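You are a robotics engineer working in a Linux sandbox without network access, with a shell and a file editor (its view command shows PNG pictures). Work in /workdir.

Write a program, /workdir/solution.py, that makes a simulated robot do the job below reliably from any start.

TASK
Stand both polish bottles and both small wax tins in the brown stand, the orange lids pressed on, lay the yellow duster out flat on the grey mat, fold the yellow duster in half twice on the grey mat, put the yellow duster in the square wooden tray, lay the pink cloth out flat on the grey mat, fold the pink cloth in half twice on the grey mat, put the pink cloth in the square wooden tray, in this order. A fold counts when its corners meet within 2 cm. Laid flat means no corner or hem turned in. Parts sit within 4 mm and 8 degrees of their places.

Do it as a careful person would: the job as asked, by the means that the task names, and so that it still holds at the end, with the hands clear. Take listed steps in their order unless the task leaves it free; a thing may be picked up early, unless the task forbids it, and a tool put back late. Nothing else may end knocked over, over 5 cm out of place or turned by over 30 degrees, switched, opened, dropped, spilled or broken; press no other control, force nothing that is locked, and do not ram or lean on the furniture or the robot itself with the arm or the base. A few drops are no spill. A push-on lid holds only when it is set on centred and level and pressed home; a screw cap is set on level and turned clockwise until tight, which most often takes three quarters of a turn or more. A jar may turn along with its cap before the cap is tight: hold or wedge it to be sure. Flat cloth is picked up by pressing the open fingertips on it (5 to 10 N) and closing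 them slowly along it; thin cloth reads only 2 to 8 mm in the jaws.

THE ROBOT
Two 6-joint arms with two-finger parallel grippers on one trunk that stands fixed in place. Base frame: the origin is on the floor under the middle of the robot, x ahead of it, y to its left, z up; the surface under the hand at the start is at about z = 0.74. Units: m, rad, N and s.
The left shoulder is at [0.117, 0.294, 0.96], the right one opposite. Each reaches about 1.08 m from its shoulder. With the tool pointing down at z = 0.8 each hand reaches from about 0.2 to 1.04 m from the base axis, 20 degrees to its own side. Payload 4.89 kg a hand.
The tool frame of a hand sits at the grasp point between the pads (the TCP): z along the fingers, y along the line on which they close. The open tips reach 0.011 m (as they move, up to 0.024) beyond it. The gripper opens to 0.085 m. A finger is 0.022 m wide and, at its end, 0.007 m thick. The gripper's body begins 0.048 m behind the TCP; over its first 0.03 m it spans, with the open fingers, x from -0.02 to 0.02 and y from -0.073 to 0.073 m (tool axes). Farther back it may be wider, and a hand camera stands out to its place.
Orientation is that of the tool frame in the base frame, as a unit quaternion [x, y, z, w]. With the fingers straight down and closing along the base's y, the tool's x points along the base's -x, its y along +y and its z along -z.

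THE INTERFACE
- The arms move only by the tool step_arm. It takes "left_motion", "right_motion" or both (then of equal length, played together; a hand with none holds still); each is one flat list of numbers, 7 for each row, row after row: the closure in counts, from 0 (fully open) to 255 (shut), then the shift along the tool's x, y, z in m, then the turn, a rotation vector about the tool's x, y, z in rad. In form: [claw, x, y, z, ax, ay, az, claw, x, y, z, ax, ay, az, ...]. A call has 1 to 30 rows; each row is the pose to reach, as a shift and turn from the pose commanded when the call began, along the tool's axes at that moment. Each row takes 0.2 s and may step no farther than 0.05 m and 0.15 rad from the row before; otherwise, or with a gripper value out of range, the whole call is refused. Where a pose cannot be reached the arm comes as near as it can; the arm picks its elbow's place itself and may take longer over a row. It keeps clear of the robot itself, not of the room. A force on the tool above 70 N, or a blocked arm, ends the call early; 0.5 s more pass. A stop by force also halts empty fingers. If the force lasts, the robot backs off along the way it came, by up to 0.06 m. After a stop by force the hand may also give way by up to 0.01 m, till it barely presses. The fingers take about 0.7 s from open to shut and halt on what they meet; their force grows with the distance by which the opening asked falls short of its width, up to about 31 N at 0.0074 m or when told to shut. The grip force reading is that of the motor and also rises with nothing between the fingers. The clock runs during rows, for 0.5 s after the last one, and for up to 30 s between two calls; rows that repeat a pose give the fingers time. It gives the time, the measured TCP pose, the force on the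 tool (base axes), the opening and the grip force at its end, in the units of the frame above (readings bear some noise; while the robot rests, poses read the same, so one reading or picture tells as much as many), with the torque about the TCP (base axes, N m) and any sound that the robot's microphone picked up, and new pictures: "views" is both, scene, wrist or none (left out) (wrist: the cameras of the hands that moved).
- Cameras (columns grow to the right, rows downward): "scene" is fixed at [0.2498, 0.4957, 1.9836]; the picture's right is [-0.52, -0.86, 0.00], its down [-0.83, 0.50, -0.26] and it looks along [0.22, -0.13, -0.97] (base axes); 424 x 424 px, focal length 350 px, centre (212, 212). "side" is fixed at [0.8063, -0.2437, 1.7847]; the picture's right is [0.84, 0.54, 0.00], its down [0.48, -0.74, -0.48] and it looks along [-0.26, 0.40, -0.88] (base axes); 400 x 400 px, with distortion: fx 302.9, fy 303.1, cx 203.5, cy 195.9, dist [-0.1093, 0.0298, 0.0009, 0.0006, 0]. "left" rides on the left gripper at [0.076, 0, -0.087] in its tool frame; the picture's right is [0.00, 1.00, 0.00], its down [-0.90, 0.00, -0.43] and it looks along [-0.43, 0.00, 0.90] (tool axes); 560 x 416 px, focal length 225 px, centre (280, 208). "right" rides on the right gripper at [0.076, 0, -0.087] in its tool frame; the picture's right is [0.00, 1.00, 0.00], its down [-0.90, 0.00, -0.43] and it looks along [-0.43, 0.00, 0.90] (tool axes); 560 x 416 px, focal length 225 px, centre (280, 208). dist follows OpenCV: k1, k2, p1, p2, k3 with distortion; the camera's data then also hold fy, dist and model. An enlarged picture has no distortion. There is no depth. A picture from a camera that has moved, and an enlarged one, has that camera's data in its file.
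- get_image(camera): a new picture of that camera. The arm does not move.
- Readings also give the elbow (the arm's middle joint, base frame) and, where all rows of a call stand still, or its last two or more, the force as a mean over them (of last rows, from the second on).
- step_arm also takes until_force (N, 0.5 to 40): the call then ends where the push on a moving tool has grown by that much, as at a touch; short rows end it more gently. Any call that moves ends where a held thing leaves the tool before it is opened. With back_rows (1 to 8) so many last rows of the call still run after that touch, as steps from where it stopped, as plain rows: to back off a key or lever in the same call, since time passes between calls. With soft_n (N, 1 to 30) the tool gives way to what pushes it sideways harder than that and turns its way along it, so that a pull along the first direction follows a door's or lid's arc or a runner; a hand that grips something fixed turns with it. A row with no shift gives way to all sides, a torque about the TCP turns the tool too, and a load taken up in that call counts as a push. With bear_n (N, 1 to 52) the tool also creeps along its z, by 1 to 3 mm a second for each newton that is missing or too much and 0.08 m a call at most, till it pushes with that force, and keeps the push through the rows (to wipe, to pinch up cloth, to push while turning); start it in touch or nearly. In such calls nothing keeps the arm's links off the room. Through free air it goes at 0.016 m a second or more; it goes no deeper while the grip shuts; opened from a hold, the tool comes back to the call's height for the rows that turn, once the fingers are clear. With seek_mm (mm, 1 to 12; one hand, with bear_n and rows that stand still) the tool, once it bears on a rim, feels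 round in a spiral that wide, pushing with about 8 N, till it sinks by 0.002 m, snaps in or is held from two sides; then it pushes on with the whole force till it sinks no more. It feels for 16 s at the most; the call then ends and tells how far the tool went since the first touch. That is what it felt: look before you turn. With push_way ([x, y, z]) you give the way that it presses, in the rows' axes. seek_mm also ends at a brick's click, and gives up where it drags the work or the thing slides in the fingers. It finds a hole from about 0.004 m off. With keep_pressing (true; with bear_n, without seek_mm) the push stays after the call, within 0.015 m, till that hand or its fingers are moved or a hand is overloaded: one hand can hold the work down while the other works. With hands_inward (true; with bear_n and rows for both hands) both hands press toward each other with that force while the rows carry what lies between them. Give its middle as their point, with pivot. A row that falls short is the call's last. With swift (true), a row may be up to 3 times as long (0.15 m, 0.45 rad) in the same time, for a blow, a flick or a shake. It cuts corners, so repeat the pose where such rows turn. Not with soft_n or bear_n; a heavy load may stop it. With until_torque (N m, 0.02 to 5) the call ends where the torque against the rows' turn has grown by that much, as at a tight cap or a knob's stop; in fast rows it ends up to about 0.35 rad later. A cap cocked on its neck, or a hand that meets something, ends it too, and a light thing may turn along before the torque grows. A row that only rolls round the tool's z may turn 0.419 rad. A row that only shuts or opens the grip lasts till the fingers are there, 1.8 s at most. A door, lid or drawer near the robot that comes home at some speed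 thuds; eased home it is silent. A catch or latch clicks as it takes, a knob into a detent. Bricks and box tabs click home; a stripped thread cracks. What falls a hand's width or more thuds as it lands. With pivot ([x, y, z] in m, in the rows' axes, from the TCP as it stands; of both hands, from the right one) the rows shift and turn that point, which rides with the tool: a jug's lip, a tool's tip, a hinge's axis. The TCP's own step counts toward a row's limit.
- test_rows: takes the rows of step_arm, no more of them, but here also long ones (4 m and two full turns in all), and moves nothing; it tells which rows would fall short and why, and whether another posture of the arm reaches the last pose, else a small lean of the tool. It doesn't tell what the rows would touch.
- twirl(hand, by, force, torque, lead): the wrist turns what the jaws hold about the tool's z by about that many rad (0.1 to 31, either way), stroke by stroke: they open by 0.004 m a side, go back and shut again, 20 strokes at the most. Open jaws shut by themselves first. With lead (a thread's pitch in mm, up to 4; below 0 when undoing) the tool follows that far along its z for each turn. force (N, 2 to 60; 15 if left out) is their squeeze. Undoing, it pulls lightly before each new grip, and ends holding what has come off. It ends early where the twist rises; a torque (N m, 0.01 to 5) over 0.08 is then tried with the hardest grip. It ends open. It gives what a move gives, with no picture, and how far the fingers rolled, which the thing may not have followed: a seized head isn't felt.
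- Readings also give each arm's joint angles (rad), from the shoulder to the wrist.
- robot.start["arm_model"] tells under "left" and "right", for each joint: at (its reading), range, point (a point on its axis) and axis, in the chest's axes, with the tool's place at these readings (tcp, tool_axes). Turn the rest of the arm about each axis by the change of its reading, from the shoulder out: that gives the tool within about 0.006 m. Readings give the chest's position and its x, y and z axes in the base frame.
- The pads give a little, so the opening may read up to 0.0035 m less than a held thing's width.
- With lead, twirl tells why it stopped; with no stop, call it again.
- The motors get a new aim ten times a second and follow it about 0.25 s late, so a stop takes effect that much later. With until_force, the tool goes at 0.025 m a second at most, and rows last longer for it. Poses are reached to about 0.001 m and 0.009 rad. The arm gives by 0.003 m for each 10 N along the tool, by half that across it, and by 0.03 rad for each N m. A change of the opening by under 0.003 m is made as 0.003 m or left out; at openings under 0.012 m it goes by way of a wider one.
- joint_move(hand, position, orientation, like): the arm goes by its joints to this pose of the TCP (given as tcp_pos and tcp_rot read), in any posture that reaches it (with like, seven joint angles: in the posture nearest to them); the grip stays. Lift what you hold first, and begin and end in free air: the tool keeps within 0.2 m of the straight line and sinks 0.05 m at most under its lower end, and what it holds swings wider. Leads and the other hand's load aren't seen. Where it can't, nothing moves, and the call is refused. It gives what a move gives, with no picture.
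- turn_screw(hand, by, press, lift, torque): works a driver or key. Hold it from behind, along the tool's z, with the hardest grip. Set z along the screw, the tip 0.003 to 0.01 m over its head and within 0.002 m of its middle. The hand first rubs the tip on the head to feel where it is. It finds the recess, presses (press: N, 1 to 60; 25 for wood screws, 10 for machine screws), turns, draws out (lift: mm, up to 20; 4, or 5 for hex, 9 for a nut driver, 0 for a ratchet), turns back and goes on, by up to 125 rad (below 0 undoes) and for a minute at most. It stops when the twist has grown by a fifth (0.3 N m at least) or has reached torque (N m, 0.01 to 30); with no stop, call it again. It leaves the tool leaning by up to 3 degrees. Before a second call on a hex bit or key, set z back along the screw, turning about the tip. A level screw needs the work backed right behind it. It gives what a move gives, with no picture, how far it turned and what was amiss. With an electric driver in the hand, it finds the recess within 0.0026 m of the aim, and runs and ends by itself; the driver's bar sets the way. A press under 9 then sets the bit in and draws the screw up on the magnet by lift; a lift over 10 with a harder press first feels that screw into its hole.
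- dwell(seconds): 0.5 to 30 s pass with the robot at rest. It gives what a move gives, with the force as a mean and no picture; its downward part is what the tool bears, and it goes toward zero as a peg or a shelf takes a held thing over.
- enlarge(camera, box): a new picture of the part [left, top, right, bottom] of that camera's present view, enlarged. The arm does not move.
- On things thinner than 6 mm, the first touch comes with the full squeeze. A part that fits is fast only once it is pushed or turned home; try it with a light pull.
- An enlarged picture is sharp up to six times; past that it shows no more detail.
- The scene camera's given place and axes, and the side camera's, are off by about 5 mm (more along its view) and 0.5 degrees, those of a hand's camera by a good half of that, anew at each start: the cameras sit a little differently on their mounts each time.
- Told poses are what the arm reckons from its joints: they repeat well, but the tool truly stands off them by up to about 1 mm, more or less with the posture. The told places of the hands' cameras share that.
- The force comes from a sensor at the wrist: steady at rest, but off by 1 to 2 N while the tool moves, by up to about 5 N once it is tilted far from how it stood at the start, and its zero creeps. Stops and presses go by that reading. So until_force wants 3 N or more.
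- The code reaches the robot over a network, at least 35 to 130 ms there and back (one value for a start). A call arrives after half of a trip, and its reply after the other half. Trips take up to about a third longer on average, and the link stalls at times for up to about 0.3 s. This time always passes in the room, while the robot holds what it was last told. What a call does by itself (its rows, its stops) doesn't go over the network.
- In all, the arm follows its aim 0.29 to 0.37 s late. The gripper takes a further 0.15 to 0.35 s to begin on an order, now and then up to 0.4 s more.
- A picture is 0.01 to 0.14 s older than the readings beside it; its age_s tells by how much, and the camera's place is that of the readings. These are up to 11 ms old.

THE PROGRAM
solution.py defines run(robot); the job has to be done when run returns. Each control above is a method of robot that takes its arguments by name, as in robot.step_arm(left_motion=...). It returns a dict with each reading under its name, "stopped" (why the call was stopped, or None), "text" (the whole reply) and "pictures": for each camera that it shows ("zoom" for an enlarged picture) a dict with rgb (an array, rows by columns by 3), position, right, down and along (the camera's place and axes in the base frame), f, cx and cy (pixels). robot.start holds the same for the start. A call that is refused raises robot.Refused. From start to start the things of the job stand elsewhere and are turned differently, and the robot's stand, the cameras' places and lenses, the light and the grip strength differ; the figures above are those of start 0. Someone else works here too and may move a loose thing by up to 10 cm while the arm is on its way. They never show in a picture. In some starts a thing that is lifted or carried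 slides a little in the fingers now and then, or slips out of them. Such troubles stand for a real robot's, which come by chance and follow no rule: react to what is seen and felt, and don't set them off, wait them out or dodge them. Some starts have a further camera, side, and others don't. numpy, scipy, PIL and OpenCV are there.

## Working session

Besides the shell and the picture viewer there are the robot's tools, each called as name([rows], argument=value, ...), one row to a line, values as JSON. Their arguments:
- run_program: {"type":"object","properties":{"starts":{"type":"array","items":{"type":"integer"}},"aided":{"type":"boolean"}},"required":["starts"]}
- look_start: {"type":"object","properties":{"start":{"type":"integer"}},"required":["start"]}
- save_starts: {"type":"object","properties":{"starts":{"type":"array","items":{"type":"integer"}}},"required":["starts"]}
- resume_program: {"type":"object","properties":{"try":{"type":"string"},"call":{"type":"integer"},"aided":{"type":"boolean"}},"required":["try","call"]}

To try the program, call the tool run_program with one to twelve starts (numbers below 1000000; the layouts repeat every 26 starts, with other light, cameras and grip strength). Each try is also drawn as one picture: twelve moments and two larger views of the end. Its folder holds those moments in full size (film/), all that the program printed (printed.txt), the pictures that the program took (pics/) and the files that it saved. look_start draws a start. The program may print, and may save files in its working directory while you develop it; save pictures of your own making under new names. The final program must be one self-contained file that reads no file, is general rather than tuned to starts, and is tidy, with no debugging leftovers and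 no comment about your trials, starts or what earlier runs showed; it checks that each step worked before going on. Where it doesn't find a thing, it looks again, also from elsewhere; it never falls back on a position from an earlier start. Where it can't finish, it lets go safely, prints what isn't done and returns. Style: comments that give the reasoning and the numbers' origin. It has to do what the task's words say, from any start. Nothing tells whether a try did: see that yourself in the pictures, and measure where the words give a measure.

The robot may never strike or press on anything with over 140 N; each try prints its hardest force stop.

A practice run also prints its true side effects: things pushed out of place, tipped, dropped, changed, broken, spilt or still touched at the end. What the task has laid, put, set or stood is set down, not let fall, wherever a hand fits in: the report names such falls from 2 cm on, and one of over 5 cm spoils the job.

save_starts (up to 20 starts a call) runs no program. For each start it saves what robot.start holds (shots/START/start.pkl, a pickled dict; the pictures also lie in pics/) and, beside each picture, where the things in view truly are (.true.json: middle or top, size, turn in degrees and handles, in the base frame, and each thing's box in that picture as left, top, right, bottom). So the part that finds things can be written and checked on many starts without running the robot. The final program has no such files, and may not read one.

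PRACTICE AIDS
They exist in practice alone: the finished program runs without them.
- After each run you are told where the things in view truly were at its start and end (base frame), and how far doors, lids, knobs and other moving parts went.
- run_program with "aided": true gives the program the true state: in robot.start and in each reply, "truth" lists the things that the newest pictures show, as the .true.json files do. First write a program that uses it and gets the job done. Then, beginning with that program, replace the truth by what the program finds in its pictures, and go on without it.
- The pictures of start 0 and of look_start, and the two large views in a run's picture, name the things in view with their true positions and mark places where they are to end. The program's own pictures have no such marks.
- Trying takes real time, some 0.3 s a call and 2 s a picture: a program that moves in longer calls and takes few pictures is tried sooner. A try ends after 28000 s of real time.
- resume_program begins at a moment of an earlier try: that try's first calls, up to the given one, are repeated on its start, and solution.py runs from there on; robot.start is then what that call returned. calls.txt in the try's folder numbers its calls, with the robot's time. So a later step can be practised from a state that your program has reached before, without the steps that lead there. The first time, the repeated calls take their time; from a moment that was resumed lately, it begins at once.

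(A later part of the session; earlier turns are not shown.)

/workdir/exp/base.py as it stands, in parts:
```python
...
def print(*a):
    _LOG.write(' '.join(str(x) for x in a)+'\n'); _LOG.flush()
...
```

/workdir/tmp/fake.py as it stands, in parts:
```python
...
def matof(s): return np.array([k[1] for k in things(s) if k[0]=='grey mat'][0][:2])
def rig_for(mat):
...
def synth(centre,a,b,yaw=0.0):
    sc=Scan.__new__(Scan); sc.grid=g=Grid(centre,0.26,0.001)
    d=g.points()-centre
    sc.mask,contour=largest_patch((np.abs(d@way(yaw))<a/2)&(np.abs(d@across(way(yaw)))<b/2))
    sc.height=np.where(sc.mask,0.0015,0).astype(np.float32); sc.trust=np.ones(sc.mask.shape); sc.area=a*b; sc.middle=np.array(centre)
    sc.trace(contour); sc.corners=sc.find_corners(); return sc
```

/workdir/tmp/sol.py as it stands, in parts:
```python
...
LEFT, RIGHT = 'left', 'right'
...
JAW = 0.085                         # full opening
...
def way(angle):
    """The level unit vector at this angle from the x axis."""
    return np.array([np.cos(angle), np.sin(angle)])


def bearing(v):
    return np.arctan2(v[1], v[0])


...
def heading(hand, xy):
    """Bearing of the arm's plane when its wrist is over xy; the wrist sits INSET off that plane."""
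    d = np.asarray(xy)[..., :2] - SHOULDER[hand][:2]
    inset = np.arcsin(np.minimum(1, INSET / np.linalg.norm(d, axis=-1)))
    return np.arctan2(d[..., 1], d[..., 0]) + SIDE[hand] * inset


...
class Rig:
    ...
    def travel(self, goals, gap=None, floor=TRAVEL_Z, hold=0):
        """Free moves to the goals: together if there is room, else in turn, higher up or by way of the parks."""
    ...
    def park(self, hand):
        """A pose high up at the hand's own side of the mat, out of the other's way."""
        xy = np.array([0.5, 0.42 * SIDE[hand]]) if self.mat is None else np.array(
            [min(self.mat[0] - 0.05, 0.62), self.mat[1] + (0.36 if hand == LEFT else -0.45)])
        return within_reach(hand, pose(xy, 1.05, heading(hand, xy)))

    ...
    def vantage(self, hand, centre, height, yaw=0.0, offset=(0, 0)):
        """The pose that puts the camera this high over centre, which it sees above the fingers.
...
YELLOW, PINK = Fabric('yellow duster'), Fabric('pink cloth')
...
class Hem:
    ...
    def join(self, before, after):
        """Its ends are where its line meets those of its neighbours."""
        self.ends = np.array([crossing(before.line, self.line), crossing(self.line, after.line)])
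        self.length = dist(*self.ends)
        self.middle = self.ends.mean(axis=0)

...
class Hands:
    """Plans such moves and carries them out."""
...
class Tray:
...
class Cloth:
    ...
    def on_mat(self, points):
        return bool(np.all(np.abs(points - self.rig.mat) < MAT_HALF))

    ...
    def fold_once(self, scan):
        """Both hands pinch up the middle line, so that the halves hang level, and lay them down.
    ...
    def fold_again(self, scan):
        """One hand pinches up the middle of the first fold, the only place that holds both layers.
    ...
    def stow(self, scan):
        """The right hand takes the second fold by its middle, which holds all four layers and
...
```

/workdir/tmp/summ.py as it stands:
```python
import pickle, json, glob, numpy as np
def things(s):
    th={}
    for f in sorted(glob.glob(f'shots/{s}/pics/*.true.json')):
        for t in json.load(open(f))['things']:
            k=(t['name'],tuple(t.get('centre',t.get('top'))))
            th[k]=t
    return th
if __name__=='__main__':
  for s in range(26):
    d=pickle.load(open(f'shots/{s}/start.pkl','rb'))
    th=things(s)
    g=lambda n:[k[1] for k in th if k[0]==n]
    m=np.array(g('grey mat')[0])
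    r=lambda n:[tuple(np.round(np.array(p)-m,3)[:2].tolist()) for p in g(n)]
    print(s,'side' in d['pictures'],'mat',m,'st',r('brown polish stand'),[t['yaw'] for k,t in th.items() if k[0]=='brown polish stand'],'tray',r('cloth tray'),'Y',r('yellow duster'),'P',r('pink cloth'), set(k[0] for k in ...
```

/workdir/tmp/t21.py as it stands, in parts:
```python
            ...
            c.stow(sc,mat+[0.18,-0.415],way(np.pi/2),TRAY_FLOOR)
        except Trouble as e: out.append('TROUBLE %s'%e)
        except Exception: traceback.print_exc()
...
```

```bash
cd /workdir; cat > tmp/t22.py <<'E'
from fake import *
import traceback
out=[]
sol.note=lambda *a: out.append(' '.join(map(str,a))) if not str(a[0]).startswith(('  bear','  shut','  lifted','  laid','  ironed','  stretch','  !!')) else None
class P: pass
for s in map(int,sys.argv[1:]):
    mat=matof(s); print('==',s,mat)
    for rep in range(1):
        rig=rig_for(mat); tray=Tray(rig); tray.middle,tray.along=mat+[0.18,-0.415],way(1.5)
        tray.find=lambda: rig.travel({LEFT: rig.park(LEFT), RIGHT: rig.vantage(RIGHT, tray.middle, 0.42, heading(RIGHT, tray.middle))}, JAW, hold=2)
        tray.seen_in=lambda *a: False
        v=P(); v.picture=None; rig.look=lambda *a: v; rig.grey={RIGHT:0}; rig.truth=[]
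        h=Hands(rig); h.chance=np.random.default_rng(s)
        c=Cloth(rig,h,tray,PINK); out.clear(); T=time.time()
        try:
            sc=synth(c.site,0.292,0.313,0.05)
            c.fold_once(sc)
            y=bearing(c.open_side); sc=synth(c.place,0.148,0.30,y)
            c.fold_again(sc)
            sc=synth(c.place,0.148,0.15,bearing(c.ridge_side))
            out.append('onmat %s %s'%(c.on_mat(sc.outline),(c.place-mat).round(2)))
            c.stow(sc)
        except Trouble as e: out.append('TROUBLE %s'%e)
        except Exception: traceback.print_exc()
        print('  ',' | '.join(x.strip().replace('array','') for x in out),'%.1fs'%(time.time()-T))
E
cd tmp; ln -sfn ../runs runs 2>/dev/null; cd ..; (PYTHONPATH=$PYTHONPATH:tmp python3 tmp/t22.py $(seq 0 12) > tmp/a.txt 2>&1 & PYTHONPATH=$PYTHONPATH:tmp python3 tmp/t22.py $(seq 13 25) > tmp/b.txt 2>&1; wait); cat tmp/a.txt tmp/b.txt | cut -c1-420; rm -f over_*.pkl
```

```text
== 0 [0.605 0.405]
   plans 96 0.19 | FOLD1 0.004 0.09 [1. 0.] -0.05 [([-0.,  0.]), ([-0.,  0.])] | plans 12 0.02 | FOLD2 0.012 0.044 0.05 [-0. -1.] -0.0 ['left'] [([0., 0.])] | onmat True [-0.05 -0.11] | plans 8 0.19 | STOW [0.07 1.  ] 0.31 flip 0.132 [ 0. -0.] [[0.0, 0.0], [0.0, 0.0]] 0.7s
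== 1 [0.755 0.205]
   plans 144 0.2 | FOLD1 0.0 0.09 [0. 1.] -0.05 [([0., 0.]), ([0., 0.])] | plans 16 0.11 | FOLD2 0.022 0.036 0.09 [-1.  0.] -0.0 ['left'] [([ 0., -0.])] | onmat True [-0.13 -0.12] | plans 8 0.44 | STOW [0.07 1.  ] 1.12 flip 0.132 [ 0. -0.] [[0.0, 0.0], [0.08, 0.01]] 0.8s
== 2 [0.555 0.505]
   plans 96 0.13 | FOLD1 0.004 0.05 [1. 0.] -0.05 [([-0.,  0.]), ([-0.,  0.])] | plans 6 0.13 | FOLD2 0.022 0.036 0.09 [-0. -1.] -0.0 ['left'] [([0., 0.])] | onmat True [-0.01 -0.11] | plans 8 0.44 | STOW [-0.07 -1.  ] 0.31 plain 0.132 [ 0. -0.] [[0.1, 0.07], [0.0, 0.0]] 0.7s
== 3 [0.605 0.355]
   plans 112 0.04 | FOLD1 0.004 0.05 [0. 1.] -0.05 [([0., 0.]), ([0., 0.])] | plans 14 0.05 | FOLD2 0.012 0.044 0.05 [1. 0.] 0.0 ['left'] [([-0., -0.])] | onmat True [-0.07 -0.12] | plans 6 0.13 | STOW [ 1.   -0.07] 0.31 plain 0.132 [0. 0.] [[0.0, 0.0], [0.0, 0.0]] 0.7s
== 4 [0.855 0.005]
   plans 144 0.37 | FOLD1 0.004 0.09 [1. 0.] -0.05 [([ 0., -0.]), ([ 0., -0.])] | plans 14 0.01 | FOLD2 0.022 0.036 0.05 [-0. -1.] -0.0 ['left'] [([0., 0.])] | onmat True [-0.15 -0.04] | plans 8 0.46 | STOW [0.07 1.  ] 0.31 flip 0.132 [ 0. -0.] [[0.33, -0.08], [0.32, -0.01]] 0.7s
== 5 [0.655 0.405]
   plans 96 0.2 | FOLD1 0.004 0.09 [0. 1.] -0.05 [([0., 0.]), ([0., 0.])] | plans 14 0.13 | FOLD2 0.012 0.036 0.09 [-1.  0.] 0.0 ['left'] [([0., 0.])] | onmat True [-0.09 -0.12] | plans 8 0.37 | STOW [ 1.   -0.07] -0.45 flip 0.132 [-0.  0.] [[0.0, 0.0], [0.15, 0.05]] 0.7s
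== 6 [0.705 0.405]
   plans 96 0.27 | FOLD1 0.0 0.09 [1. 0.] -0.05 [([-0.,  0.]), ([-0.,  0.])] | plans 12 0.02 | FOLD2 0.022 0.036 0.09 [-0. -1.] 0.0 ['left'] [([ 0., -0.])] | onmat True [-0.15 -0.11] | plans 8 0.28 | STOW [0.07 1.  ] 0.31 flip 0.132 [ 0. -0.] [[0.0, 0.0], [0.22, 0.09]] 0.7s
== 7 [0.655 0.005]
   plans 144 0.16 | FOLD1 0.004 0.09 [0. 1.] -0.05 [([0., 0.]), ([0., 0.])] | plans 16 0.08 | FOLD2 0.012 0.036 0.05 [-1.  0.] -0.0 ['right'] [([-0.,  0.])] | onmat True [-0.09 -0.06] | plans 8 0.19 | STOW [ 1.   -0.07] -0.45 flip 0.132 [ 0. -0.] [[0.0, -0.0], [0.0, -0.0]] 0.7s
== 8 [0.655 0.455]
   plans 96 0.21 | FOLD1 0.004 0.05 [1. 0.] -0.05 [([-0.,  0.]), ([-0.,  0.])] | plans 8 0.03 | FOLD2 0.022 0.044 0.05 [-0. -1.] 0.0 ['left'] [([ 0., -0.])] | onmat True [-0.1  -0.11] | plans 8 0.51 | STOW [0.07 1.  ] 0.31 flip 0.132 [ 0. -0.] [[0.0, 0.0], [0.16, 0.08]] 0.7s
== 9 [0.655 0.405]
   plans 96 0.28 | FOLD1 0.0 0.09 [1. 0.] -0.05 [([-0.,  0.]), ([-0.,  0.])] | plans 12 0.03 | FOLD2 0.022 0.044 0.09 [-0. -1.] -0.0 ['left'] [([0., 0.])] | onmat True [-0.1  -0.11] | plans 8 0.34 | STOW [-0.07 -1.  ] 0.31 plain 0.132 [ 0. -0.] [[0.18, 0.08], [0.0, 0.0]] 0.7s
== 10 [0.555 0.455]
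   plans 96 0.19 | FOLD1 0.004 0.09 [1. 0.] -0.05 [([-0.,  0.]), ([-0.,  0.])] | plans 16 0.09 | FOLD2 0.022 0.044 0.09 [-0. -1.] 0.0 ['left'] [([ 0., -0.])] | onmat True [-0.01 -0.11] | plans 8 0.17 | STOW [0.07 1.  ] 0.31 flip 0.132 [ 0. -0.] [[0.0, 0.0], [0.0, 0.0]] 0.6s
== 11 [0.555 0.405]
   plans 96 0.24 | FOLD1 0.0 0.05 [0. 1.] -0.05 [([0., 0.]), ([0., 0.])] | plans 14 0.15 | FOLD2 0.012 0.036 0.09 [-1.  0.] 0.0 ['left'] [([0., 0.])] | onmat True [ 0.01 -0.12] | plans 8 0.15 | STOW [ 1.   -0.07] -0.45 flip 0.132 [-0.  0.] [[0.0, -0.0], [0.0, -0.0]] 0.6s
== 12 [0.555 0.405]
   plans 96 0.22 | FOLD1 0.004 0.05 [0. 1.] -0.05 [([0., 0.]), ([0., 0.])] | plans 14 0.12 | FOLD2 0.012 0.044 0.09 [-1.  0.] 0.0 ['left'] [([0., 0.])] | onmat True [ 0.01 -0.12] | plans 8 0.13 | STOW [ 1.   -0.07] -0.45 flip 0.132 [-0.  0.] [[0.0, -0.0], [0.0, -0.0]] 0.6s
== 13 [0.855 0.005]
   plans 144 0.29 | FOLD1 0.004 0.09 [1. 0.] -0.05 [([ 0., -0.]), ([-0.,  0.])] | plans 14 0.07 | FOLD2 0.022 0.044 0.09 [-0. -1.] -0.0 ['left'] [([0., 0.])] | onmat True [-0.15 -0.04] | plans 8 0.35 | STOW [0.07 1.  ] 0.31 flip 0.132 [ 0. -0.] [[0.33, -0.08], [0.32, -0.01]] 0.8s
== 14 [0.605 0.355]
   plans 112 0.12 | FOLD1 0.0 0.09 [0. 1.] -0.05 [([0., 0.]), ([0., 0.])] | plans 14 0.13 | FOLD2 0.022 0.044 0.05 [1. 0.] 0.0 ['left'] [([-0., -0.])] | onmat True [-0.07 -0.12] | plans 6 0.15 | STOW [ 1.   -0.07] 0.31 plain 0.132 [0. 0.] [[0.0, 0.0], [0.0, 0.0]] 0.7s
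== 15 [0.855 0.005]
   plans 144 0.25 | FOLD1 0.004 0.09 [1. 0.] -0.05 [([ 0., -0.]), ([ 0., -0.])] | plans 14 0.06 | FOLD2 0.022 0.044 0.09 [-0. -1.] -0.0 ['right'] [([0., 0.])] | onmat True [-0.15 -0.04] | plans 8 0.48 | STOW [0.07 1.  ] 0.31 flip 0.132 [ 0. -0.] [[0.33, -0.08], [0.32, -0.01]] 0.8s
== 16 [0.555 0.455]
   plans 96 0.24 | FOLD1 0.004 0.09 [1. 0.] -0.05 [([-0.,  0.]), ([-0.,  0.])] | plans 16 0.05 | FOLD2 0.012 0.044 0.05 [-0. -1.] 0.0 ['left'] [([ 0., -0.])] | onmat True [-0.01 -0.11] | plans 8 0.27 | STOW [0.07 1.  ] 0.31 flip 0.132 [ 0. -0.] [[0.0, 0.0], [0.0, 0.0]] 0.7s
== 17 [0.555 0.405]
   plans 96 0.18 | FOLD1 0.004 0.09 [1. 0.] -0.05 [([-0.,  0.]), ([-0.,  0.])] | plans 12 0.06 | FOLD2 0.022 0.044 0.09 [-0. -1.] 0.0 ['left'] [([ 0., -0.])] | onmat True [-0.01 -0.11] | plans 8 0.16 | STOW [0.07 1.  ] 0.31 flip 0.132 [ 0. -0.] [[0.0, 0.0], [0.0, 0.0]] 0.6s
== 18 [0.705 0.355]
   plans 96 0.1 | FOLD1 0.004 0.05 [0. 1.] -0.05 [([0., 0.]), ([0., 0.])] | plans 14 0.16 | FOLD2 0.012 0.036 0.05 [-1.  0.] 0.0 ['left'] [([0., 0.])] | onmat True [-0.13 -0.12] | plans 8 0.47 | STOW [0.07 1.  ] 1.12 flip 0.132 [ 0. -0.] [[0.0, 0.0], [0.13, 0.05]] 0.7s
== 19 [0.505 0.355]
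   plans 112 0.2 | FOLD1 0.004 0.05 [1. 0.] -0.05 [([-0.,  0.]), ([-0.,  0.])] | plans 10 0.02 | FOLD2 0.012 0.036 0.05 [-0. -1.] -0.0 ['left'] [([0., 0.])] | onmat True [ 0.05 -0.11] | plans 8 0.19 | STOW [-0.07 -1.  ] 0.31 plain 0.132 [ 0. -0.] [[0.0, 0.0], [0.0, 0.0]] 0.7s
== 20 [0.605 0.455]
   plans 96 0.29 | FOLD1 0.004 0.05 [1. 0.] -0.05 [([-0.,  0.]), ([-0.,  0.])] | plans 16 0.06 | FOLD2 0.022 0.044 0.05 [-0. -1.] 0.0 ['left'] [([ 0., -0.])] | onmat True [-0.05 -0.11] | plans 8 0.27 | STOW [0.07 1.  ] 0.31 flip 0.132 [ 0. -0.] [[0.0, 0.0], [0.02, 0.01]] 0.7s
== 21 [0.555 0.405]
   plans 96 0.26 | FOLD1 0.0 0.09 [1. 0.] -0.05 [([-0.,  0.]), ([-0.,  0.])] | plans 12 0.03 | FOLD2 0.022 0.036 0.09 [-0. -1.] 0.0 ['left'] [([ 0., -0.])] | onmat True [-0.01 -0.11] | plans 8 0.12 | STOW [0.07 1.  ] 0.31 flip 0.132 [ 0. -0.] [[0.0, 0.0], [0.0, 0.0]] 0.6s
== 22 [0.655 0.455]
   plans 96 0.22 | FOLD1 0.004 0.05 [1. 0.] -0.05 [([-0.,  0.]), ([-0.,  0.])] | plans 8 0.08 | FOLD2 0.012 0.044 0.09 [-0. -1.] 0.0 ['left'] [([ 0., -0.])] | onmat True [-0.1  -0.11] | plans 8 0.44 | STOW [0.07 1.  ] 0.31 flip 0.132 [ 0. -0.] [[0.0, 0.0], [0.16, 0.08]] 0.7s
== 23 [0.705 0.055]
   plans 144 0.09 | FOLD1 0.0 0.09 [-0. -1.] -0.05 [([0., 0.]), ([0., 0.])] | plans 16 0.13 | FOLD2 0.022 0.036 0.09 [-1.  0.] 0.0 ['right'] [([0., 0.])] | onmat True [-0.13 -0.11] | plans 8 0.18 | STOW [ 1.   -0.07] 0.31 flip 0.132 [0. 0.] [[0.0, 0.0], [0.0, 0.0]] 0.6s
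== 24 [0.555 0.455]
   plans 96 0.18 | FOLD1 0.0 0.05 [1. 0.] -0.05 [([-0.,  0.]), ([-0.,  0.])] | plans 8 0.18 | FOLD2 0.012 0.044 0.09 [-0. -1.] 0.0 ['left'] [([ 0., -0.])] | onmat True [-0.01 -0.11] | plans 8 0.29 | STOW [0.07 1.  ] 0.31 flip 0.132 [ 0. -0.] [[0.0, 0.0], [0.0, 0.0]] 0.6s
== 25 [0.555 0.505]
   plans 96 0.17 | FOLD1 0.004 0.05 [1. 0.] -0.05 [([-0.,  0.]), ([-0.,  0.])] | plans 6 0.12 | FOLD2 0.012 0.044 0.09 [-0. -1.] -0.0 ['left'] [([0., 0.])] | onmat True [-0.01 -0.11] | plans 8 0.35 | STOW [0.07 1.  ] 0.31 flip 0.132 [ 0. -0.] [[0.0, 0.0], [0.0, 0.0]] 0.6s
```

run_program(starts=[26,53,28,29,30,31,32,59,34,36,44,45], aided=true)

```text
start 26: the program ran to its end; ended at 1658 s after 809 calls; force stops 0; side effects: none; picture: runs/024_start26/film.png
truly, at the start (base frame, m): small wax tin middle [0.389, 0.098, 0.758], turned -119.0 degrees; polish bottle middle [0.403, 0.02, 0.783], turned -70.0 degrees; small wax tin middle [0.46, -0.109, 0.758], turned 14.0 degrees; polish bottle middle [0.405, -0.044, 0.783], turned 100.0 degrees; orange tin lid middle [0.504, -0.019, 0.747], turned 24.0 degrees; orange tin lid middle [0.488, 0.121, 0.747], turned 47.0 degrees; yellow duster middle [0.484, 0.774, 0.757], its own corners [[0.518, 0.657, 0.745], [0.52, 0.746, 0.741], [0.417, 0.857, 0.769], [0.557, 0.741, 0.741]], 23% lying open; grey mat top [0.605, 0.405, 0.742], turned -90.0 degrees; cloth tray top [0.791, -0.004, 0.747], turned -91.0 degrees; pink cloth middle [0.738, 0.828, 0.761], its own corners [[0.747, 0.925, 0.741], [0.729, 0.854, 0.741], [0.682, 0.793, 0.783], [0.725, 0.887, 0.741]], 23% lying open; brown polish stand middle [0.59, -0.006, 0.755], turned -90.0 degrees; square wooden tray middle [0.791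, -0.004, 0.757], turned -91.0 degrees
truly, at the end (base frame, m): small wax tin middle [0.591, 0.086, 0.772], turned -120.0 degrees; polish bottle middle [0.59, -0.047, 0.797], turned -70.0 degrees; small wax tin middle [0.591, 0.017, 0.772], turned 13.0 degrees; polish bottle middle [0.591, -0.105, 0.797], turned 101.0 degrees; orange tin lid middle [0.591, 0.017, 0.786], turned 84.0 degrees; orange tin lid middle [0.591, 0.086, 0.786], turned 38.0 degrees; yellow duster middle [0.684, 0.378, 0.746], its own corners [[0.754, 0.198, 0.758], [0.543, 0.275, 0.743], [0.626, 0.549, 0.743], [0.75, 0.481, 0.745]], 76% lying open; grey mat top [0.605, 0.405, 0.742], turned -90.0 degrees; cloth tray top [0.791, -0.004, 0.747], turned -91.0 degrees; pink cloth middle [0.738, 0.828, 0.761], its own corners [[0.747, 0.925, 0.741], [0.729, 0.854, 0.741], [0.682, 0.793, 0.783], [0.725, 0.887, 0.741]], 23% lying open; square wooden tray middle [0.791, -0.004, 0.757], turned -91.0 degrees; brown polish stand middle [0.591, -0.006, 0.755], turned -90.0 degrees
Not done: the yellow duster is not laid flat

start 53: the program ran to its end; ended at 1782 s after 834 calls; force stops 0; side effects: none; picture: runs/024_start53/film.png
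truly, at the start (base frame, m): small wax tin middle [0.49, -0.154, 0.758], turned -113.0 degrees; polish bottle middle [0.591, -0.221, 0.783], turned 154.0 degrees; small wax tin middle [0.478, -0.073, 0.758], turned -165.0 degrees; polish bottle middle [0.575, -0.33, 0.783], turned -5.0 degrees; orange tin lid middle [0.567, -0.112, 0.747], turned -169.0 degrees; orange tin lid middle [0.643, -0.133, 0.747], turned -80.0 degrees; yellow duster middle [0.531, 0.687, 0.758], its own corners [[0.51, 0.57, 0.741], [0.57, 0.651, 0.741], [0.497, 0.799, 0.749], [0.545, 0.599, 0.75]], 20% lying open; grey mat top [0.755, 0.205, 0.742], turned -90.0 degrees; cloth tray top [0.936, -0.217, 0.747], turned -91.0 degrees; pink cloth middle [0.806, 0.578, 0.761], its own corners [[0.834, 0.679, 0.741], [0.806, 0.602, 0.741], [0.798, 0.528, 0.781], [0.788, 0.659, 0.742]], 24% lying open; brown polish stand middle [0.74, -0.206, 0.755], turned -90.0 degrees
truly, at the end (base frame, m): small wax tin middle [0.744, -0.179, 0.772], turned -112.0 degrees; polish bottle middle [0.744, -0.243, 0.797], turned 151.0 degrees; small wax tin middle [0.745, -0.109, 0.772], turned -164.0 degrees; polish bottle middle [0.743, -0.301, 0.797], turned -11.0 degrees; orange tin lid middle [0.745, -0.109, 0.786], turned -170.0 degrees; orange tin lid middle [0.744, -0.179, 0.786], turned -21.0 degrees; yellow duster middle [0.826, 0.159, 0.746], its own corners [[0.711, 0.318, 0.743], [0.921, 0.297, 0.765], [0.917, -0.002, 0.747], [0.703, 0.047, 0.758]], 82% lying open; grey mat top [0.755, 0.205, 0.742], turned -90.0 degrees; cloth tray top [0.936, -0.217, 0.747], turned -91.0 degrees; pink cloth middle [0.806, 0.578, 0.761], its own corners [[0.834, 0.679, 0.741], [0.806, 0.602, 0.741], [0.798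, 0.528, 0.781], [0.788, 0.659, 0.742]], 24% lying open
Not done: the yellow duster is not laid flat

start 28: the program ran to its end; ended at 1673 s after 850 calls; force stops 0; side effects: none; picture: runs/024_start28/film.png
truly, at the start (base frame, m): small wax tin middle [0.302, -0.017, 0.758], turned -65.0 degrees; polish bottle middle [0.43, 0.201, 0.783], turned 89.0 degrees; small wax tin middle [0.421, -0.043, 0.758], turned 48.0 degrees; polish bottle middle [0.447, 0.034, 0.783], turned 118.0 degrees; orange tin lid middle [0.355, 0.215, 0.747], turned -59.0 degrees; orange tin lid middle [0.371, 0.124, 0.747], turned 146.0 degrees; yellow duster middle [0.408, 0.912, 0.761], its own corners [[0.446, 0.8, 0.747], [0.439, 0.892, 0.741], [0.395, 1.058, 0.753], [0.431, 0.835, 0.768]], 24% lying open; grey mat top [0.555, 0.505, 0.742], turned -90.0 degrees; cloth tray top [0.736, 0.097, 0.747], turned -96.0 degrees; pink cloth middle [0.63, 0.926, 0.757], its own corners [[0.613, 1.04, 0.741], [0.609, 0.925, 0.741], [0.638, 0.773, 0.741], [0.559, 0.98, 0.746]], 32% lying open; brown polish stand middle [0.54, 0.094, 0.755], turned -90.0 degrees; square wooden tray middle [0.736, 0.097, 0.757], turned -96.0 degrees; orange t-shirt middle [0.505, -0.244, 0.752], its own corners (two of the hem, then the upper outer ends) [[0.311, -0.241, 0.745], [0.307, -0.254, 0.765], [0.459, -0.326, 0.759], [0.454, -0.164, 0.759]], the middle of its top edge [0.615, -0.258, 0.759], 37% lying open
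truly, at the end (base frame, m): small wax tin middle [0.541, 0.186, 0.772], turned -64.0 degrees; polish bottle middle [0.541, 0.052, 0.797], turned 91.0 degrees; small wax tin middle [0.541, 0.117, 0.772], turned 49.0 degrees; polish bottle middle [0.541, -0.005, 0.797], turned 120.0 degrees; orange tin lid middle [0.541, 0.186, 0.786], turned -57.0 degrees; orange tin lid middle [0.541, 0.117, 0.786], turned 148.0 degrees; yellow duster middle [0.682, 0.454, 0.75], its own corners [[0.672, 0.336, 0.743], [0.666, 0.317, 0.743], [0.626, 0.592, 0.743], [0.698, 0.569, 0.752]], 42% lying open; grey mat top [0.555, 0.505, 0.742], turned -90.0 degrees; cloth tray top [0.736, 0.097, 0.747], turned -96.0 degrees; pink cloth middle [0.63, 0.926, 0.757], its own corners [[0.613, 1.04, 0.741], [0.609, 0.925, 0.741], [0.638, 0.773, 0.741], [0.559, 0.98, 0.746]], 32% lying open; square wooden tray middle [0.736, 0.097, 0.757], turned -96.0 degrees; brown polish stand middle [0.54, 0.094, 0.755], turned -90.0 degrees
Not done: the yellow duster is not laid flat

start 29: the program ran to its end; ended at 1829 s after 890 calls; force stops 0; side effects: none; picture: runs/024_start29/film.png
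truly, at the start (base frame, m): small wax tin middle [0.399, -0.076, 0.758], turned 14.0 degrees; polish bottle middle [0.44, -0.148, 0.783], turned -51.0 degrees; small wax tin middle [0.496, -0.044, 0.758], turned -74.0 degrees; polish bottle middle [0.378, 0.015, 0.783], turned -159.0 degrees; orange tin lid middle [0.344, -0.177, 0.747], turned -64.0 degrees; orange tin lid middle [0.494, 0.054, 0.747], turned -16.0 degrees; yellow duster middle [0.465, 0.808, 0.759], its own corners [[0.449, 0.692, 0.742], [0.496, 0.772, 0.741], [0.451, 0.917, 0.759], [0.423, 0.727, 0.76]], 19% lying open; grey mat top [0.605, 0.355, 0.742], turned -90.0 degrees; cloth tray top [0.776, -0.075, 0.747], turned -86.0 degrees; pink cloth middle [0.734, 0.73, 0.763], its own corners [[0.707, 0.823, 0.741], [0.712, 0.777, 0.741], [0.723, 0.674, 0.783], [0.68, 0.757, 0.741]], 24% lying open; brown polish stand middle [0.59, -0.056, 0.755], turned -90.0 degrees
truly, at the end (base frame, m): small wax tin middle [0.592, 0.035, 0.772], turned 11.0 degrees; polish bottle middle [0.59, -0.156, 0.797], turned -49.0 degrees; small wax tin middle [0.592, -0.034, 0.772], turned -29.0 degrees; polish bottle middle [0.591, -0.097, 0.797], turned -160.0 degrees; orange tin lid middle [0.592, 0.035, 0.786], turned -62.0 degrees; orange tin lid middle [0.592, -0.034, 0.786], turned -24.0 degrees; yellow duster middle [0.51, 0.259, 0.748], its own corners [[0.646, 0.103, 0.744], [0.398, 0.144, 0.745], [0.366, 0.398, 0.756], [0.629, 0.395, 0.75]], 75% lying open; grey mat top [0.605, 0.355, 0.742], turned -90.0 degrees; cloth tray top [0.776, -0.075, 0.747], turned -86.0 degrees; pink cloth middle [0.734, 0.73, 0.763], its own corners [[0.707, 0.823, 0.741], [0.712, 0.777, 0.741], [0.723, 0.674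, 0.783], [0.68, 0.757, 0.741]], 24% lying open; brown polish stand middle [0.591, -0.056, 0.755], turned -90.0 degrees
Not done: the yellow duster is not laid flat

start 30: the program ran to its end; ended at 1748 s after 786 calls; force stops 0; side effects: none; picture: runs/024_start30/film.png
truly, at the start (base frame, m): small wax tin middle [0.603, -0.519, 0.758], turned -146.0 degrees; polish bottle middle [0.615, -0.437, 0.783], turned -141.0 degrees; small wax tin middle [0.684, -0.509, 0.758], turned 162.0 degrees; polish bottle middle [0.767, -0.455, 0.783], turned 123.0 degrees; orange tin lid middle [0.61, -0.313, 0.747], turned 65.0 degrees; orange tin lid middle [0.751, -0.331, 0.747], turned 87.0 degrees; yellow duster middle [0.75, 0.447, 0.761], its own corners [[0.77, 0.332, 0.741], [0.776, 0.414, 0.741], [0.716, 0.541, 0.757], [0.744, 0.373, 0.752]], 19% lying open; grey mat top [0.855, 0.005, 0.742], turned -90.0 degrees; cloth tray top [1.027, -0.394, 0.747], turned -89.0 degrees; pink cloth middle [0.995, 0.378, 0.759], its own corners [[1.006, 0.479, 0.741], [0.982, 0.394, 0.741], [0.96, 0.345, 0.783], [0.971, 0.466, 0.741]], 26% lying open; brown polish stand middle [0.84, -0.406, 0.755], turned -90.0 degrees
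truly, at the end (base frame, m): small wax tin middle [0.842, -0.315, 0.772], turned -134.0 degrees; polish bottle middle [0.841, -0.448, 0.797], turned -139.0 degrees; small wax tin middle [0.842, -0.384, 0.772], turned -173.0 degrees; polish bottle middle [0.841, -0.505, 0.797], turned 124.0 degrees; orange tin lid middle [0.842, -0.315, 0.786], turned 66.0 degrees; orange tin lid middle [0.842, -0.384, 0.786], turned 146.0 degrees; yellow duster middle [0.755, 0.078, 0.753], its own corners [[0.867, 0.063, 0.743], [0.787, 0.227, 0.743], [0.747, 0.091, 0.744], [0.754, -0.055, 0.743]], 49% lying open; grey mat top [0.855, 0.005, 0.742], turned -90.0 degrees; cloth tray top [1.027, -0.394, 0.747], turned -89.0 degrees; pink cloth middle [0.995, 0.378, 0.759], its own corners [[1.006, 0.479, 0.741], [0.982, 0.394, 0.741], [0.96, 0.345, 0.783], [0.971, 0.466, 0.741]], 26% lying open; brown polish stand middle [0.84, -0.406, 0.755], turned -90.0 degrees
Not done: the yellow duster is not laid flat

start 31: the program ran to its end; ended at 397 s after 231 calls; force stops 0; side effects: none; picture: runs/024_start31/film.png
truly, at the start (base frame, m): small wax tin middle [0.473, -0.028, 0.758], turned -100.0 degrees; polish bottle middle [0.4, -0.1, 0.783], turned 48.0 degrees; small wax tin middle [0.545, -0.06, 0.758], turned 179.0 degrees; polish bottle middle [0.56, 0.097, 0.783], turned -22.0 degrees; orange tin lid middle [0.454, 0.053, 0.747], turned 118.0 degrees; orange tin lid middle [0.41, 0.143, 0.748], turned 135.0 degrees; yellow duster middle [0.46, 0.831, 0.759], its own corners [[0.511, 0.729, 0.741], [0.498, 0.805, 0.741], [0.404, 0.932, 0.741], [0.489, 0.766, 0.761]], 21% lying open; grey mat top [0.655, 0.405, 0.742], turned -90.0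 degrees; cloth tray top [0.85, -0.008, 0.747], turned -93.0 degrees; pink cloth middle [0.705, 0.827, 0.764], its own corners [[0.726, 0.934, 0.741], [0.7, 0.858, 0.741], [0.686, 0.785, 0.778], [0.681, 0.873, 0.741]], 23% lying open; brown polish stand middle [0.64, -0.006, 0.755], turned -90.0 degrees
truly, at the end (base frame, m): small wax tin middle [0.641, 0.086, 0.772], turned -97.0 degrees; polish bottle middle [0.641, -0.048, 0.797], turned 49.0 degrees; small wax tin middle [0.641, 0.016, 0.772], turned -121.0 degrees; polish bottle middle [0.64, -0.106, 0.797], turned -25.0 degrees; orange tin lid middle [0.641, 0.016, 0.786], turned 118.0 degrees; orange tin lid middle [0.641, 0.086, 0.786], turned 132.0 degrees; yellow duster middle [0.541, 0.296, 0.746], its own corners [[0.383, 0.252, 0.745], [0.411, 0.438, 0.743], [0.697, 0.417, 0.743], [0.636, 0.194, 0.743]], 74% lying open; grey mat top [0.655, 0.405, 0.742], turned -90.0 degrees; cloth tray top [0.85, -0.008, 0.747], turned -93.0 degrees; pink cloth middle [0.705, 0.827, 0.764], its own corners [[0.726, 0.934, 0.741], [0.7, 0.858, 0.741], [0.686, 0.785, 0.778], [0.681, 0.873, 0.741]], 23% lying open; brown polish stand middle [0.64, -0.006, 0.755], turned -90.0 degrees
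Not done: the yellow duster is not laid flat

start 32: the program ran to its end; ended at 1732 s after 849 calls; force stops 0; side effects: none; picture: runs/024_start32/film.png
truly, at the start (base frame, m): small wax tin middle [0.603, 0.023, 0.758], turned 48.0 degrees; polish bottle middle [0.512, -0.097, 0.783], turned -117.0 degrees; small wax tin middle [0.588, -0.115, 0.758], turned 89.0 degrees; polish bottle middle [0.476, -0.011, 0.783], turned -2.0 degrees; orange tin lid middle [0.44, 0.086, 0.747], turned 97.0 degrees; orange tin lid middle [0.549, 0.114, 0.747], turned 114.0 degrees; yellow duster middle [0.593, 0.851, 0.765], its own corners [[0.639, 0.738, 0.752], [0.639, 0.828, 0.741], [0.526, 0.92, 0.741], [0.595, 0.764, 0.772]], 16% lying open; grey mat top [0.705, 0.405, 0.742], turned -90.0 degrees; cloth tray top [0.894, -0.032, 0.747], turned -89.0 degrees; pink cloth middle [0.801, 0.846, 0.761], its own corners [[0.807, 0.952, 0.741], [0.797, 0.85, 0.741], [0.762, 0.797, 0.784], [0.736, 0.91, 0.745]], 26% lying open; brown polish stand middle [0.69, -0.006, 0.755], turned -90.0 degrees
truly, at the end (base frame, m): small wax tin middle [0.69, 0.016, 0.772], turned 110.0 degrees; polish bottle middle [0.69, -0.106, 0.797], turned -134.0 degrees; small wax tin middle [0.691, 0.085, 0.772], turned 104.0 degrees; polish bottle middle [0.689, -0.049, 0.797], turned -2.0 degrees; orange tin lid middle [0.691, 0.085, 0.786], turned 94.0 degrees; orange tin lid middle [0.69, 0.016, 0.787], turned 115.0 degrees; yellow duster middle [0.768, 0.364, 0.749], its own corners [[0.891, 0.228, 0.77], [0.67, 0.265, 0.744], [0.632, 0.498, 0.762], [0.848, 0.405, 0.751]], 68% lying open; grey mat top [0.705, 0.405, 0.742], turned -90.0 degrees;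 cloth tray top [0.894, -0.032, 0.747], turned -89.0 degrees; pink cloth middle [0.801, 0.846, 0.761], its own corners [[0.807, 0.952, 0.741], [0.797, 0.85, 0.741], [0.762, 0.797, 0.784], [0.736, 0.91, 0.745]], 26% lying open; square wooden tray middle [0.894, -0.032, 0.757], turned -89.0 degrees; brown polish stand middle [0.69, -0.007, 0.755], turned -90.0 degrees
Not done: the yellow duster is not laid flat

start 59: the program ran to its end; ended at 1686 s after 831 calls; force stops 0; side effects: none; picture: runs/024_start59/film.png
truly, at the start (base frame, m): small wax tin middle [0.45, -0.382, 0.758], turned -83.0 degrees; polish bottle middle [0.452, -0.454, 0.783], turned -134.0 degrees; small wax tin middle [0.537, -0.423, 0.758], turned -38.0 degrees; polish bottle middle [0.537, -0.301, 0.783], turned 8.0 degrees; orange tin lid middle [0.409, -0.283, 0.747], turned 174.0 degrees; orange tin lid middle [0.506, -0.524, 0.747], turned -77.0 degrees; yellow duster middle [0.509, 0.414, 0.761], its own corners [[0.48, 0.311, 0.741], [0.542, 0.38, 0.741], [0.491, 0.513, 0.774], [0.463, 0.331, 0.741]], 18% lying open; grey mat top [0.655, 0.005, 0.742], turned -90.0 degrees; cloth tray top [0.836, -0.401, 0.747], turned -89.0 degrees; pink cloth middle [0.767, 0.444, 0.759], its own corners [[0.737, 0.523, 0.741], [0.754, 0.45, 0.741], [0.733, 0.389, 0.78], [0.72, 0.513, 0.741]], 24% lying open; brown polish stand middle [0.64, -0.406, 0.755], turned -90.0 degrees; square wooden tray middle [0.836, -0.401, 0.757], turned -89.0 degrees
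truly, at the end (base frame, m): small wax tin middle [0.642, -0.314, 0.772], turned -81.0 degrees; polish bottle middle [0.641, -0.506, 0.797], turned -123.0 degrees; small wax tin middle [0.641, -0.384, 0.772], turned -6.0 degrees; polish bottle middle [0.639, -0.448, 0.797], turned 8.0 degrees; orange tin lid middle [0.642, -0.314, 0.787], turned 172.0 degrees; orange tin lid middle [0.641, -0.384, 0.787], turned -60.0 degrees; yellow duster middle [0.557, 0.076, 0.747], its own corners [[0.694, 0.224, 0.751], [0.453, 0.203, 0.743], [0.448, -0.072, 0.743], [0.693, -0.065, 0.744]], 81% lying open; grey mat top [0.655, 0.005, 0.742], turned -90.0 degrees; cloth tray top [0.836, -0.401, 0.747], turned -89.0 degrees; pink cloth middle [0.767, 0.444, 0.759], its own corners [[0.737, 0.523, 0.741], [0.754, 0.45, 0.741], [0.733, 0.389, 0.78], [0.72, 0.513, 0.741]], 24% lying open
Not done: the yellow duster is not laid flat

start 34: the program ran to its end; ended at 1677 s after 820 calls; force stops 0; side effects: none; picture: runs/024_start34/film.png
truly, at the start (base frame, m): small wax tin middle [0.393, 0.035, 0.758], turned -5.0 degrees; polish bottle middle [0.549, -0.029, 0.783], turned -20.0 degrees; small wax tin middle [0.386, -0.09, 0.758], turned -70.0 degrees; polish bottle middle [0.484, 0.051, 0.783], turned 161.0 degrees; orange tin lid middle [0.512, -0.115, 0.747], turned -13.0 degrees; orange tin lid middle [0.477, 0.132, 0.747], turned 77.0 degrees; yellow duster middle [0.46, 0.867, 0.761], its own corners [[0.52, 0.774, 0.741], [0.507, 0.841, 0.741], [0.416, 0.956, 0.741], [0.473, 0.787, 0.75]], 19% lying open; grey mat top [0.655, 0.455, 0.742], turned -90.0 degrees; cloth tray top [0.851, 0.037, 0.747], turned -89.0 degrees; pink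 cloth middle [0.723, 0.864, 0.757], its own corners [[0.745, 0.963, 0.741], [0.733, 0.902, 0.741], [0.655, 0.858, 0.749], [0.709, 0.965, 0.742]], 28% lying open; brown polish stand middle [0.64, 0.044, 0.755], turned -90.0 degrees
truly, at the end (base frame, m): small wax tin middle [0.64, 0.066, 0.772], turned -8.0 degrees; polish bottle middle [0.639, -0.056, 0.797], turned -19.0 degrees; small wax tin middle [0.64, 0.135, 0.772], turned -72.0 degrees; polish bottle middle [0.639, 0.002, 0.797], turned 169.0 degrees; orange tin lid middle [0.64, 0.135, 0.786], turned -12.0 degrees; orange tin lid middle [0.64, 0.066, 0.786], turned 79.0 degrees; yellow duster middle [0.737, 0.374, 0.746], its own corners [[0.676, 0.207, 0.749], [0.825, 0.243, 0.745], [0.845, 0.535, 0.768], [0.623, 0.471, 0.745]], 76% lying open; grey mat top [0.655, 0.455, 0.742], turned -90.0 degrees; cloth tray top [0.851, 0.037, 0.747], turned -89.0 degrees; pink cloth middle [0.723, 0.864, 0.757], its own corners [[0.745, 0.963, 0.741], [0.733, 0.902, 0.741], [0.655, 0.858, 0.749], [0.709, 0.965, 0.742]], 28% lying open; square wooden tray middle [0.851, 0.037, 0.757], turned -89.0 degrees; brown polish stand middle [0.64, 0.044, 0.755], turned -90.0 degrees
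Not done: the yellow duster is not laid flat

start 36: the program ran to its end; ended at 1721 s after 880 calls; force stops 0; side effects: none; picture: runs/024_start36/film.png
truly, at the start (base frame, m): small wax tin middle [0.327, -0.027, 0.758], turned 28.0 degrees; polish bottle middle [0.327, -0.102, 0.783], turned 19.0 degrees; small wax tin middle [0.307, 0.07, 0.758], turned -7.0 degrees; polish bottle middle [0.457, 0.028, 0.783], turned 117.0 degrees; orange tin lid middle [0.314, 0.144, 0.747], turned -77.0 degrees; orange tin lid middle [0.413, 0.136, 0.747], turned -131.0 degrees; yellow duster middle [0.39, 0.907, 0.761], its own corners [[0.413, 0.797, 0.741], [0.419, 0.872, 0.741], [0.351, 1.004, 0.753], [0.366, 0.818, 0.745]], 18% lying open; grey mat top [0.555, 0.455, 0.742], turned -90.0 degrees; cloth tray top [0.74, 0.05, 0.747], turned -86.0 degrees; pink cloth middle [0.625, 0.862, 0.761], its own corners [[0.582, 0.951, 0.741], [0.597, 0.879, 0.741], [0.578, 0.796, 0.78], [0.56, 0.903, 0.743]], 26% lying open; brown polish stand middle [0.54, 0.044, 0.755], turned -90.0 degrees; square wooden tray middle [0.74, 0.05, 0.757], turned -86.0 degrees
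truly, at the end (base frame, m): small wax tin middle [0.54, 0.067, 0.772], turned 27.0 degrees; polish bottle middle [0.54, 0.002, 0.797], turned 16.0 degrees; small wax tin middle [0.54, 0.136, 0.772], turned -7.0 degrees; polish bottle middle [0.54, -0.056, 0.797], turned 120.0 degrees; orange tin lid middle [0.54, 0.136, 0.786], turned -76.0 degrees; orange tin lid middle [0.54, 0.067, 0.786], turned -133.0 degrees; yellow duster middle [0.604, 0.392, 0.749], its own corners [[0.51, 0.563, 0.743], [0.736, 0.487, 0.77], [0.668, 0.253, 0.776], [0.492, 0.29, 0.762]], 76% lying open; grey mat top [0.555, 0.455, 0.742], turned -90.0 degrees; cloth tray top [0.74, 0.05, 0.747], turned -86.0 degrees; pink cloth middle [0.625, 0.862, 0.761], its own corners [[0.582, 0.951, 0.741], [0.597, 0.879, 0.741], [0.578, 0.796, 0.78], [0.56, 0.903, 0.743]], 26% lying open; square wooden tray middle [0.74, 0.05, 0.757], turned -86.0 degrees; brown polish stand middle [0.54, 0.044, 0.755], turned -90.0 degrees
Not done: the yellow duster is not laid flat

start 44: the program ran to its end; ended at 1719 s after 854 calls; force stops 0; side effects: none; picture: runs/024_start44/film.png
truly, at the start (base frame, m): small wax tin middle [0.496, -0.166, 0.758], turned 7.0 degrees; polish bottle middle [0.589, -0.111, 0.783], turned -119.0 degrees; small wax tin middle [0.612, 0.012, 0.758], turned -80.0 degrees; polish bottle middle [0.545, 0.015, 0.783], turned 46.0 degrees; orange tin lid middle [0.591, 0.088, 0.748], turned 171.0 degrees; orange tin lid middle [0.466, -0.049, 0.747], turned 78.0 degrees; yellow duster middle [0.565, 0.773, 0.762], its own corners [[0.572, 0.663, 0.749], [0.6, 0.751, 0.741], [0.549, 0.862, 0.777], [0.548, 0.691, 0.759]], 18% lying open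; grey mat top [0.705, 0.355, 0.742], turned -90.0 degrees; cloth tray top [0.886, -0.06, 0.747], turned -95.0 degrees; pink cloth middle [0.769, 0.784, 0.757], its own corners [[0.785, 0.863, 0.741], [0.773, 0.782, 0.741], [0.705, 0.761, 0.777], [0.73, 0.875, 0.744]], 28% lying open; brown polish stand middle [0.69, -0.056, 0.755], turned -90.0 degrees
truly, at the end (base frame, m): small wax tin middle [0.692, 0.035, 0.772], turned 8.0 degrees; polish bottle middle [0.691, -0.156, 0.797], turned -122.0 degrees; small wax tin middle [0.691, -0.033, 0.772], turned 1.0 degrees; polish bottle middle [0.691, -0.098, 0.797], turned 100.0 degrees; orange tin lid middle [0.692, 0.035, 0.786], turned 170.0 degrees; orange tin lid middle [0.691, -0.033, 0.786], turned 77.0 degrees; yellow duster middle [0.628, 0.414, 0.751], its own corners [[0.612, 0.597, 0.747], [0.706, 0.433, 0.759], [0.664, 0.221, 0.747], [0.607, 0.415, 0.743]], 47% lying open; grey mat top [0.705, 0.355, 0.742], turned -90.0 degrees; cloth tray top [0.886, -0.06, 0.747], turned -95.0 degrees; pink cloth middle [0.769, 0.784, 0.757], its own corners [[0.785, 0.863, 0.741], [0.773, 0.782, 0.741], [0.705, 0.761, 0.777], [0.73, 0.875, 0.744]], 28% lying open; brown polish stand middle [0.691, -0.056, 0.755], turned -90.0 degrees; square wooden tray middle [0.886, -0.06, 0.757], turned -95.0 degrees; orange t-shirt middle [0.655, -0.394, 0.752], its own corners (two of the hem, then the upper outer ends) [[0.461, -0.391, 0.745], [0.457, -0.404, 0.765], [0.609, -0.476, 0.759], [0.604, -0.314, 0.759]], the middle of its top edge [0.765, -0.408, 0.759], 37% lying open
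Not done: the yellow duster is not laid flat

start 45: the program ran to its end; ended at 1728 s after 834 calls; force stops 0; side effects: none; picture: runs/024_start45/film.png
truly, at the start (base frame, m): small wax tin middle [0.307, -0.107, 0.758], turned 38.0 degrees; polish bottle middle [0.353, -0.181, 0.783], turned 8.0 degrees; small wax tin middle [0.303, -0.025, 0.758], turned -10.0 degrees; polish bottle middle [0.387, -0.011, 0.783], turned -155.0 degrees; orange tin lid middle [0.255, 0.055, 0.747], turned -82.0 degrees; orange tin lid middle [0.355, 0.065, 0.747], turned -6.0 degrees; yellow duster middle [0.377, 0.779, 0.766], its own corners [[0.435, 0.68, 0.741], [0.424, 0.749, 0.741], [0.299, 0.865, 0.741], [0.407, 0.735, 0.772]], 17% lying open; grey mat top [0.505, 0.355, 0.742], turned -90.0 degrees; cloth tray top [0.687, -0.064, 0.747], turned -93.0 degrees; pink cloth middle [0.626, 0.806, 0.758], its own corners [[0.598, 0.891, 0.741], [0.597, 0.831, 0.741], [0.648, 0.65, 0.763], [0.551, 0.865, 0.742]], 30% lying open; brown polish stand middle [0.49, -0.056, 0.755], turned -90.0 degrees; square wooden tray middle [0.687, -0.064, 0.757], turned -93.0 degrees
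truly, at the end (base frame, m): small wax tin middle [0.491, 0.036, 0.772], turned 39.0 degrees; polish bottle middle [0.491, -0.155, 0.797], turned 11.0 degrees; small wax tin middle [0.491, -0.033, 0.772], turned -7.0 degrees; polish bottle middle [0.49, -0.098, 0.797], turned -153.0 degrees; orange tin lid middle [0.491, 0.036, 0.786], turned -82.0 degrees; orange tin lid middle [0.491, -0.032, 0.787], turned -10.0 degrees; yellow duster middle [0.566, 0.29, 0.757], its own corners [[0.697, 0.282, 0.743], [0.462, 0.26, 0.743], [0.425, 0.335, 0.75], [0.673, 0.303, 0.753]], 27% lying open; grey mat top [0.505, 0.355, 0.742], turned -90.0 degrees; cloth tray top [0.687, -0.064, 0.747], turned -93.0 degrees; pink cloth middle [0.626, 0.806, 0.758], its own corners [[0.598, 0.891, 0.741], [0.597, 0.831, 0.741], [0.648, 0.65, 0.763], [0.551, 0.865, 0.742]], 30% lying open; brown polish stand middle [0.49, -0.056, 0.755], turned -90.0 degrees; square wooden tray middle [0.687, -0.064, 0.757], turned -93.0 degrees
Not done: the yellow duster is not laid flat
```

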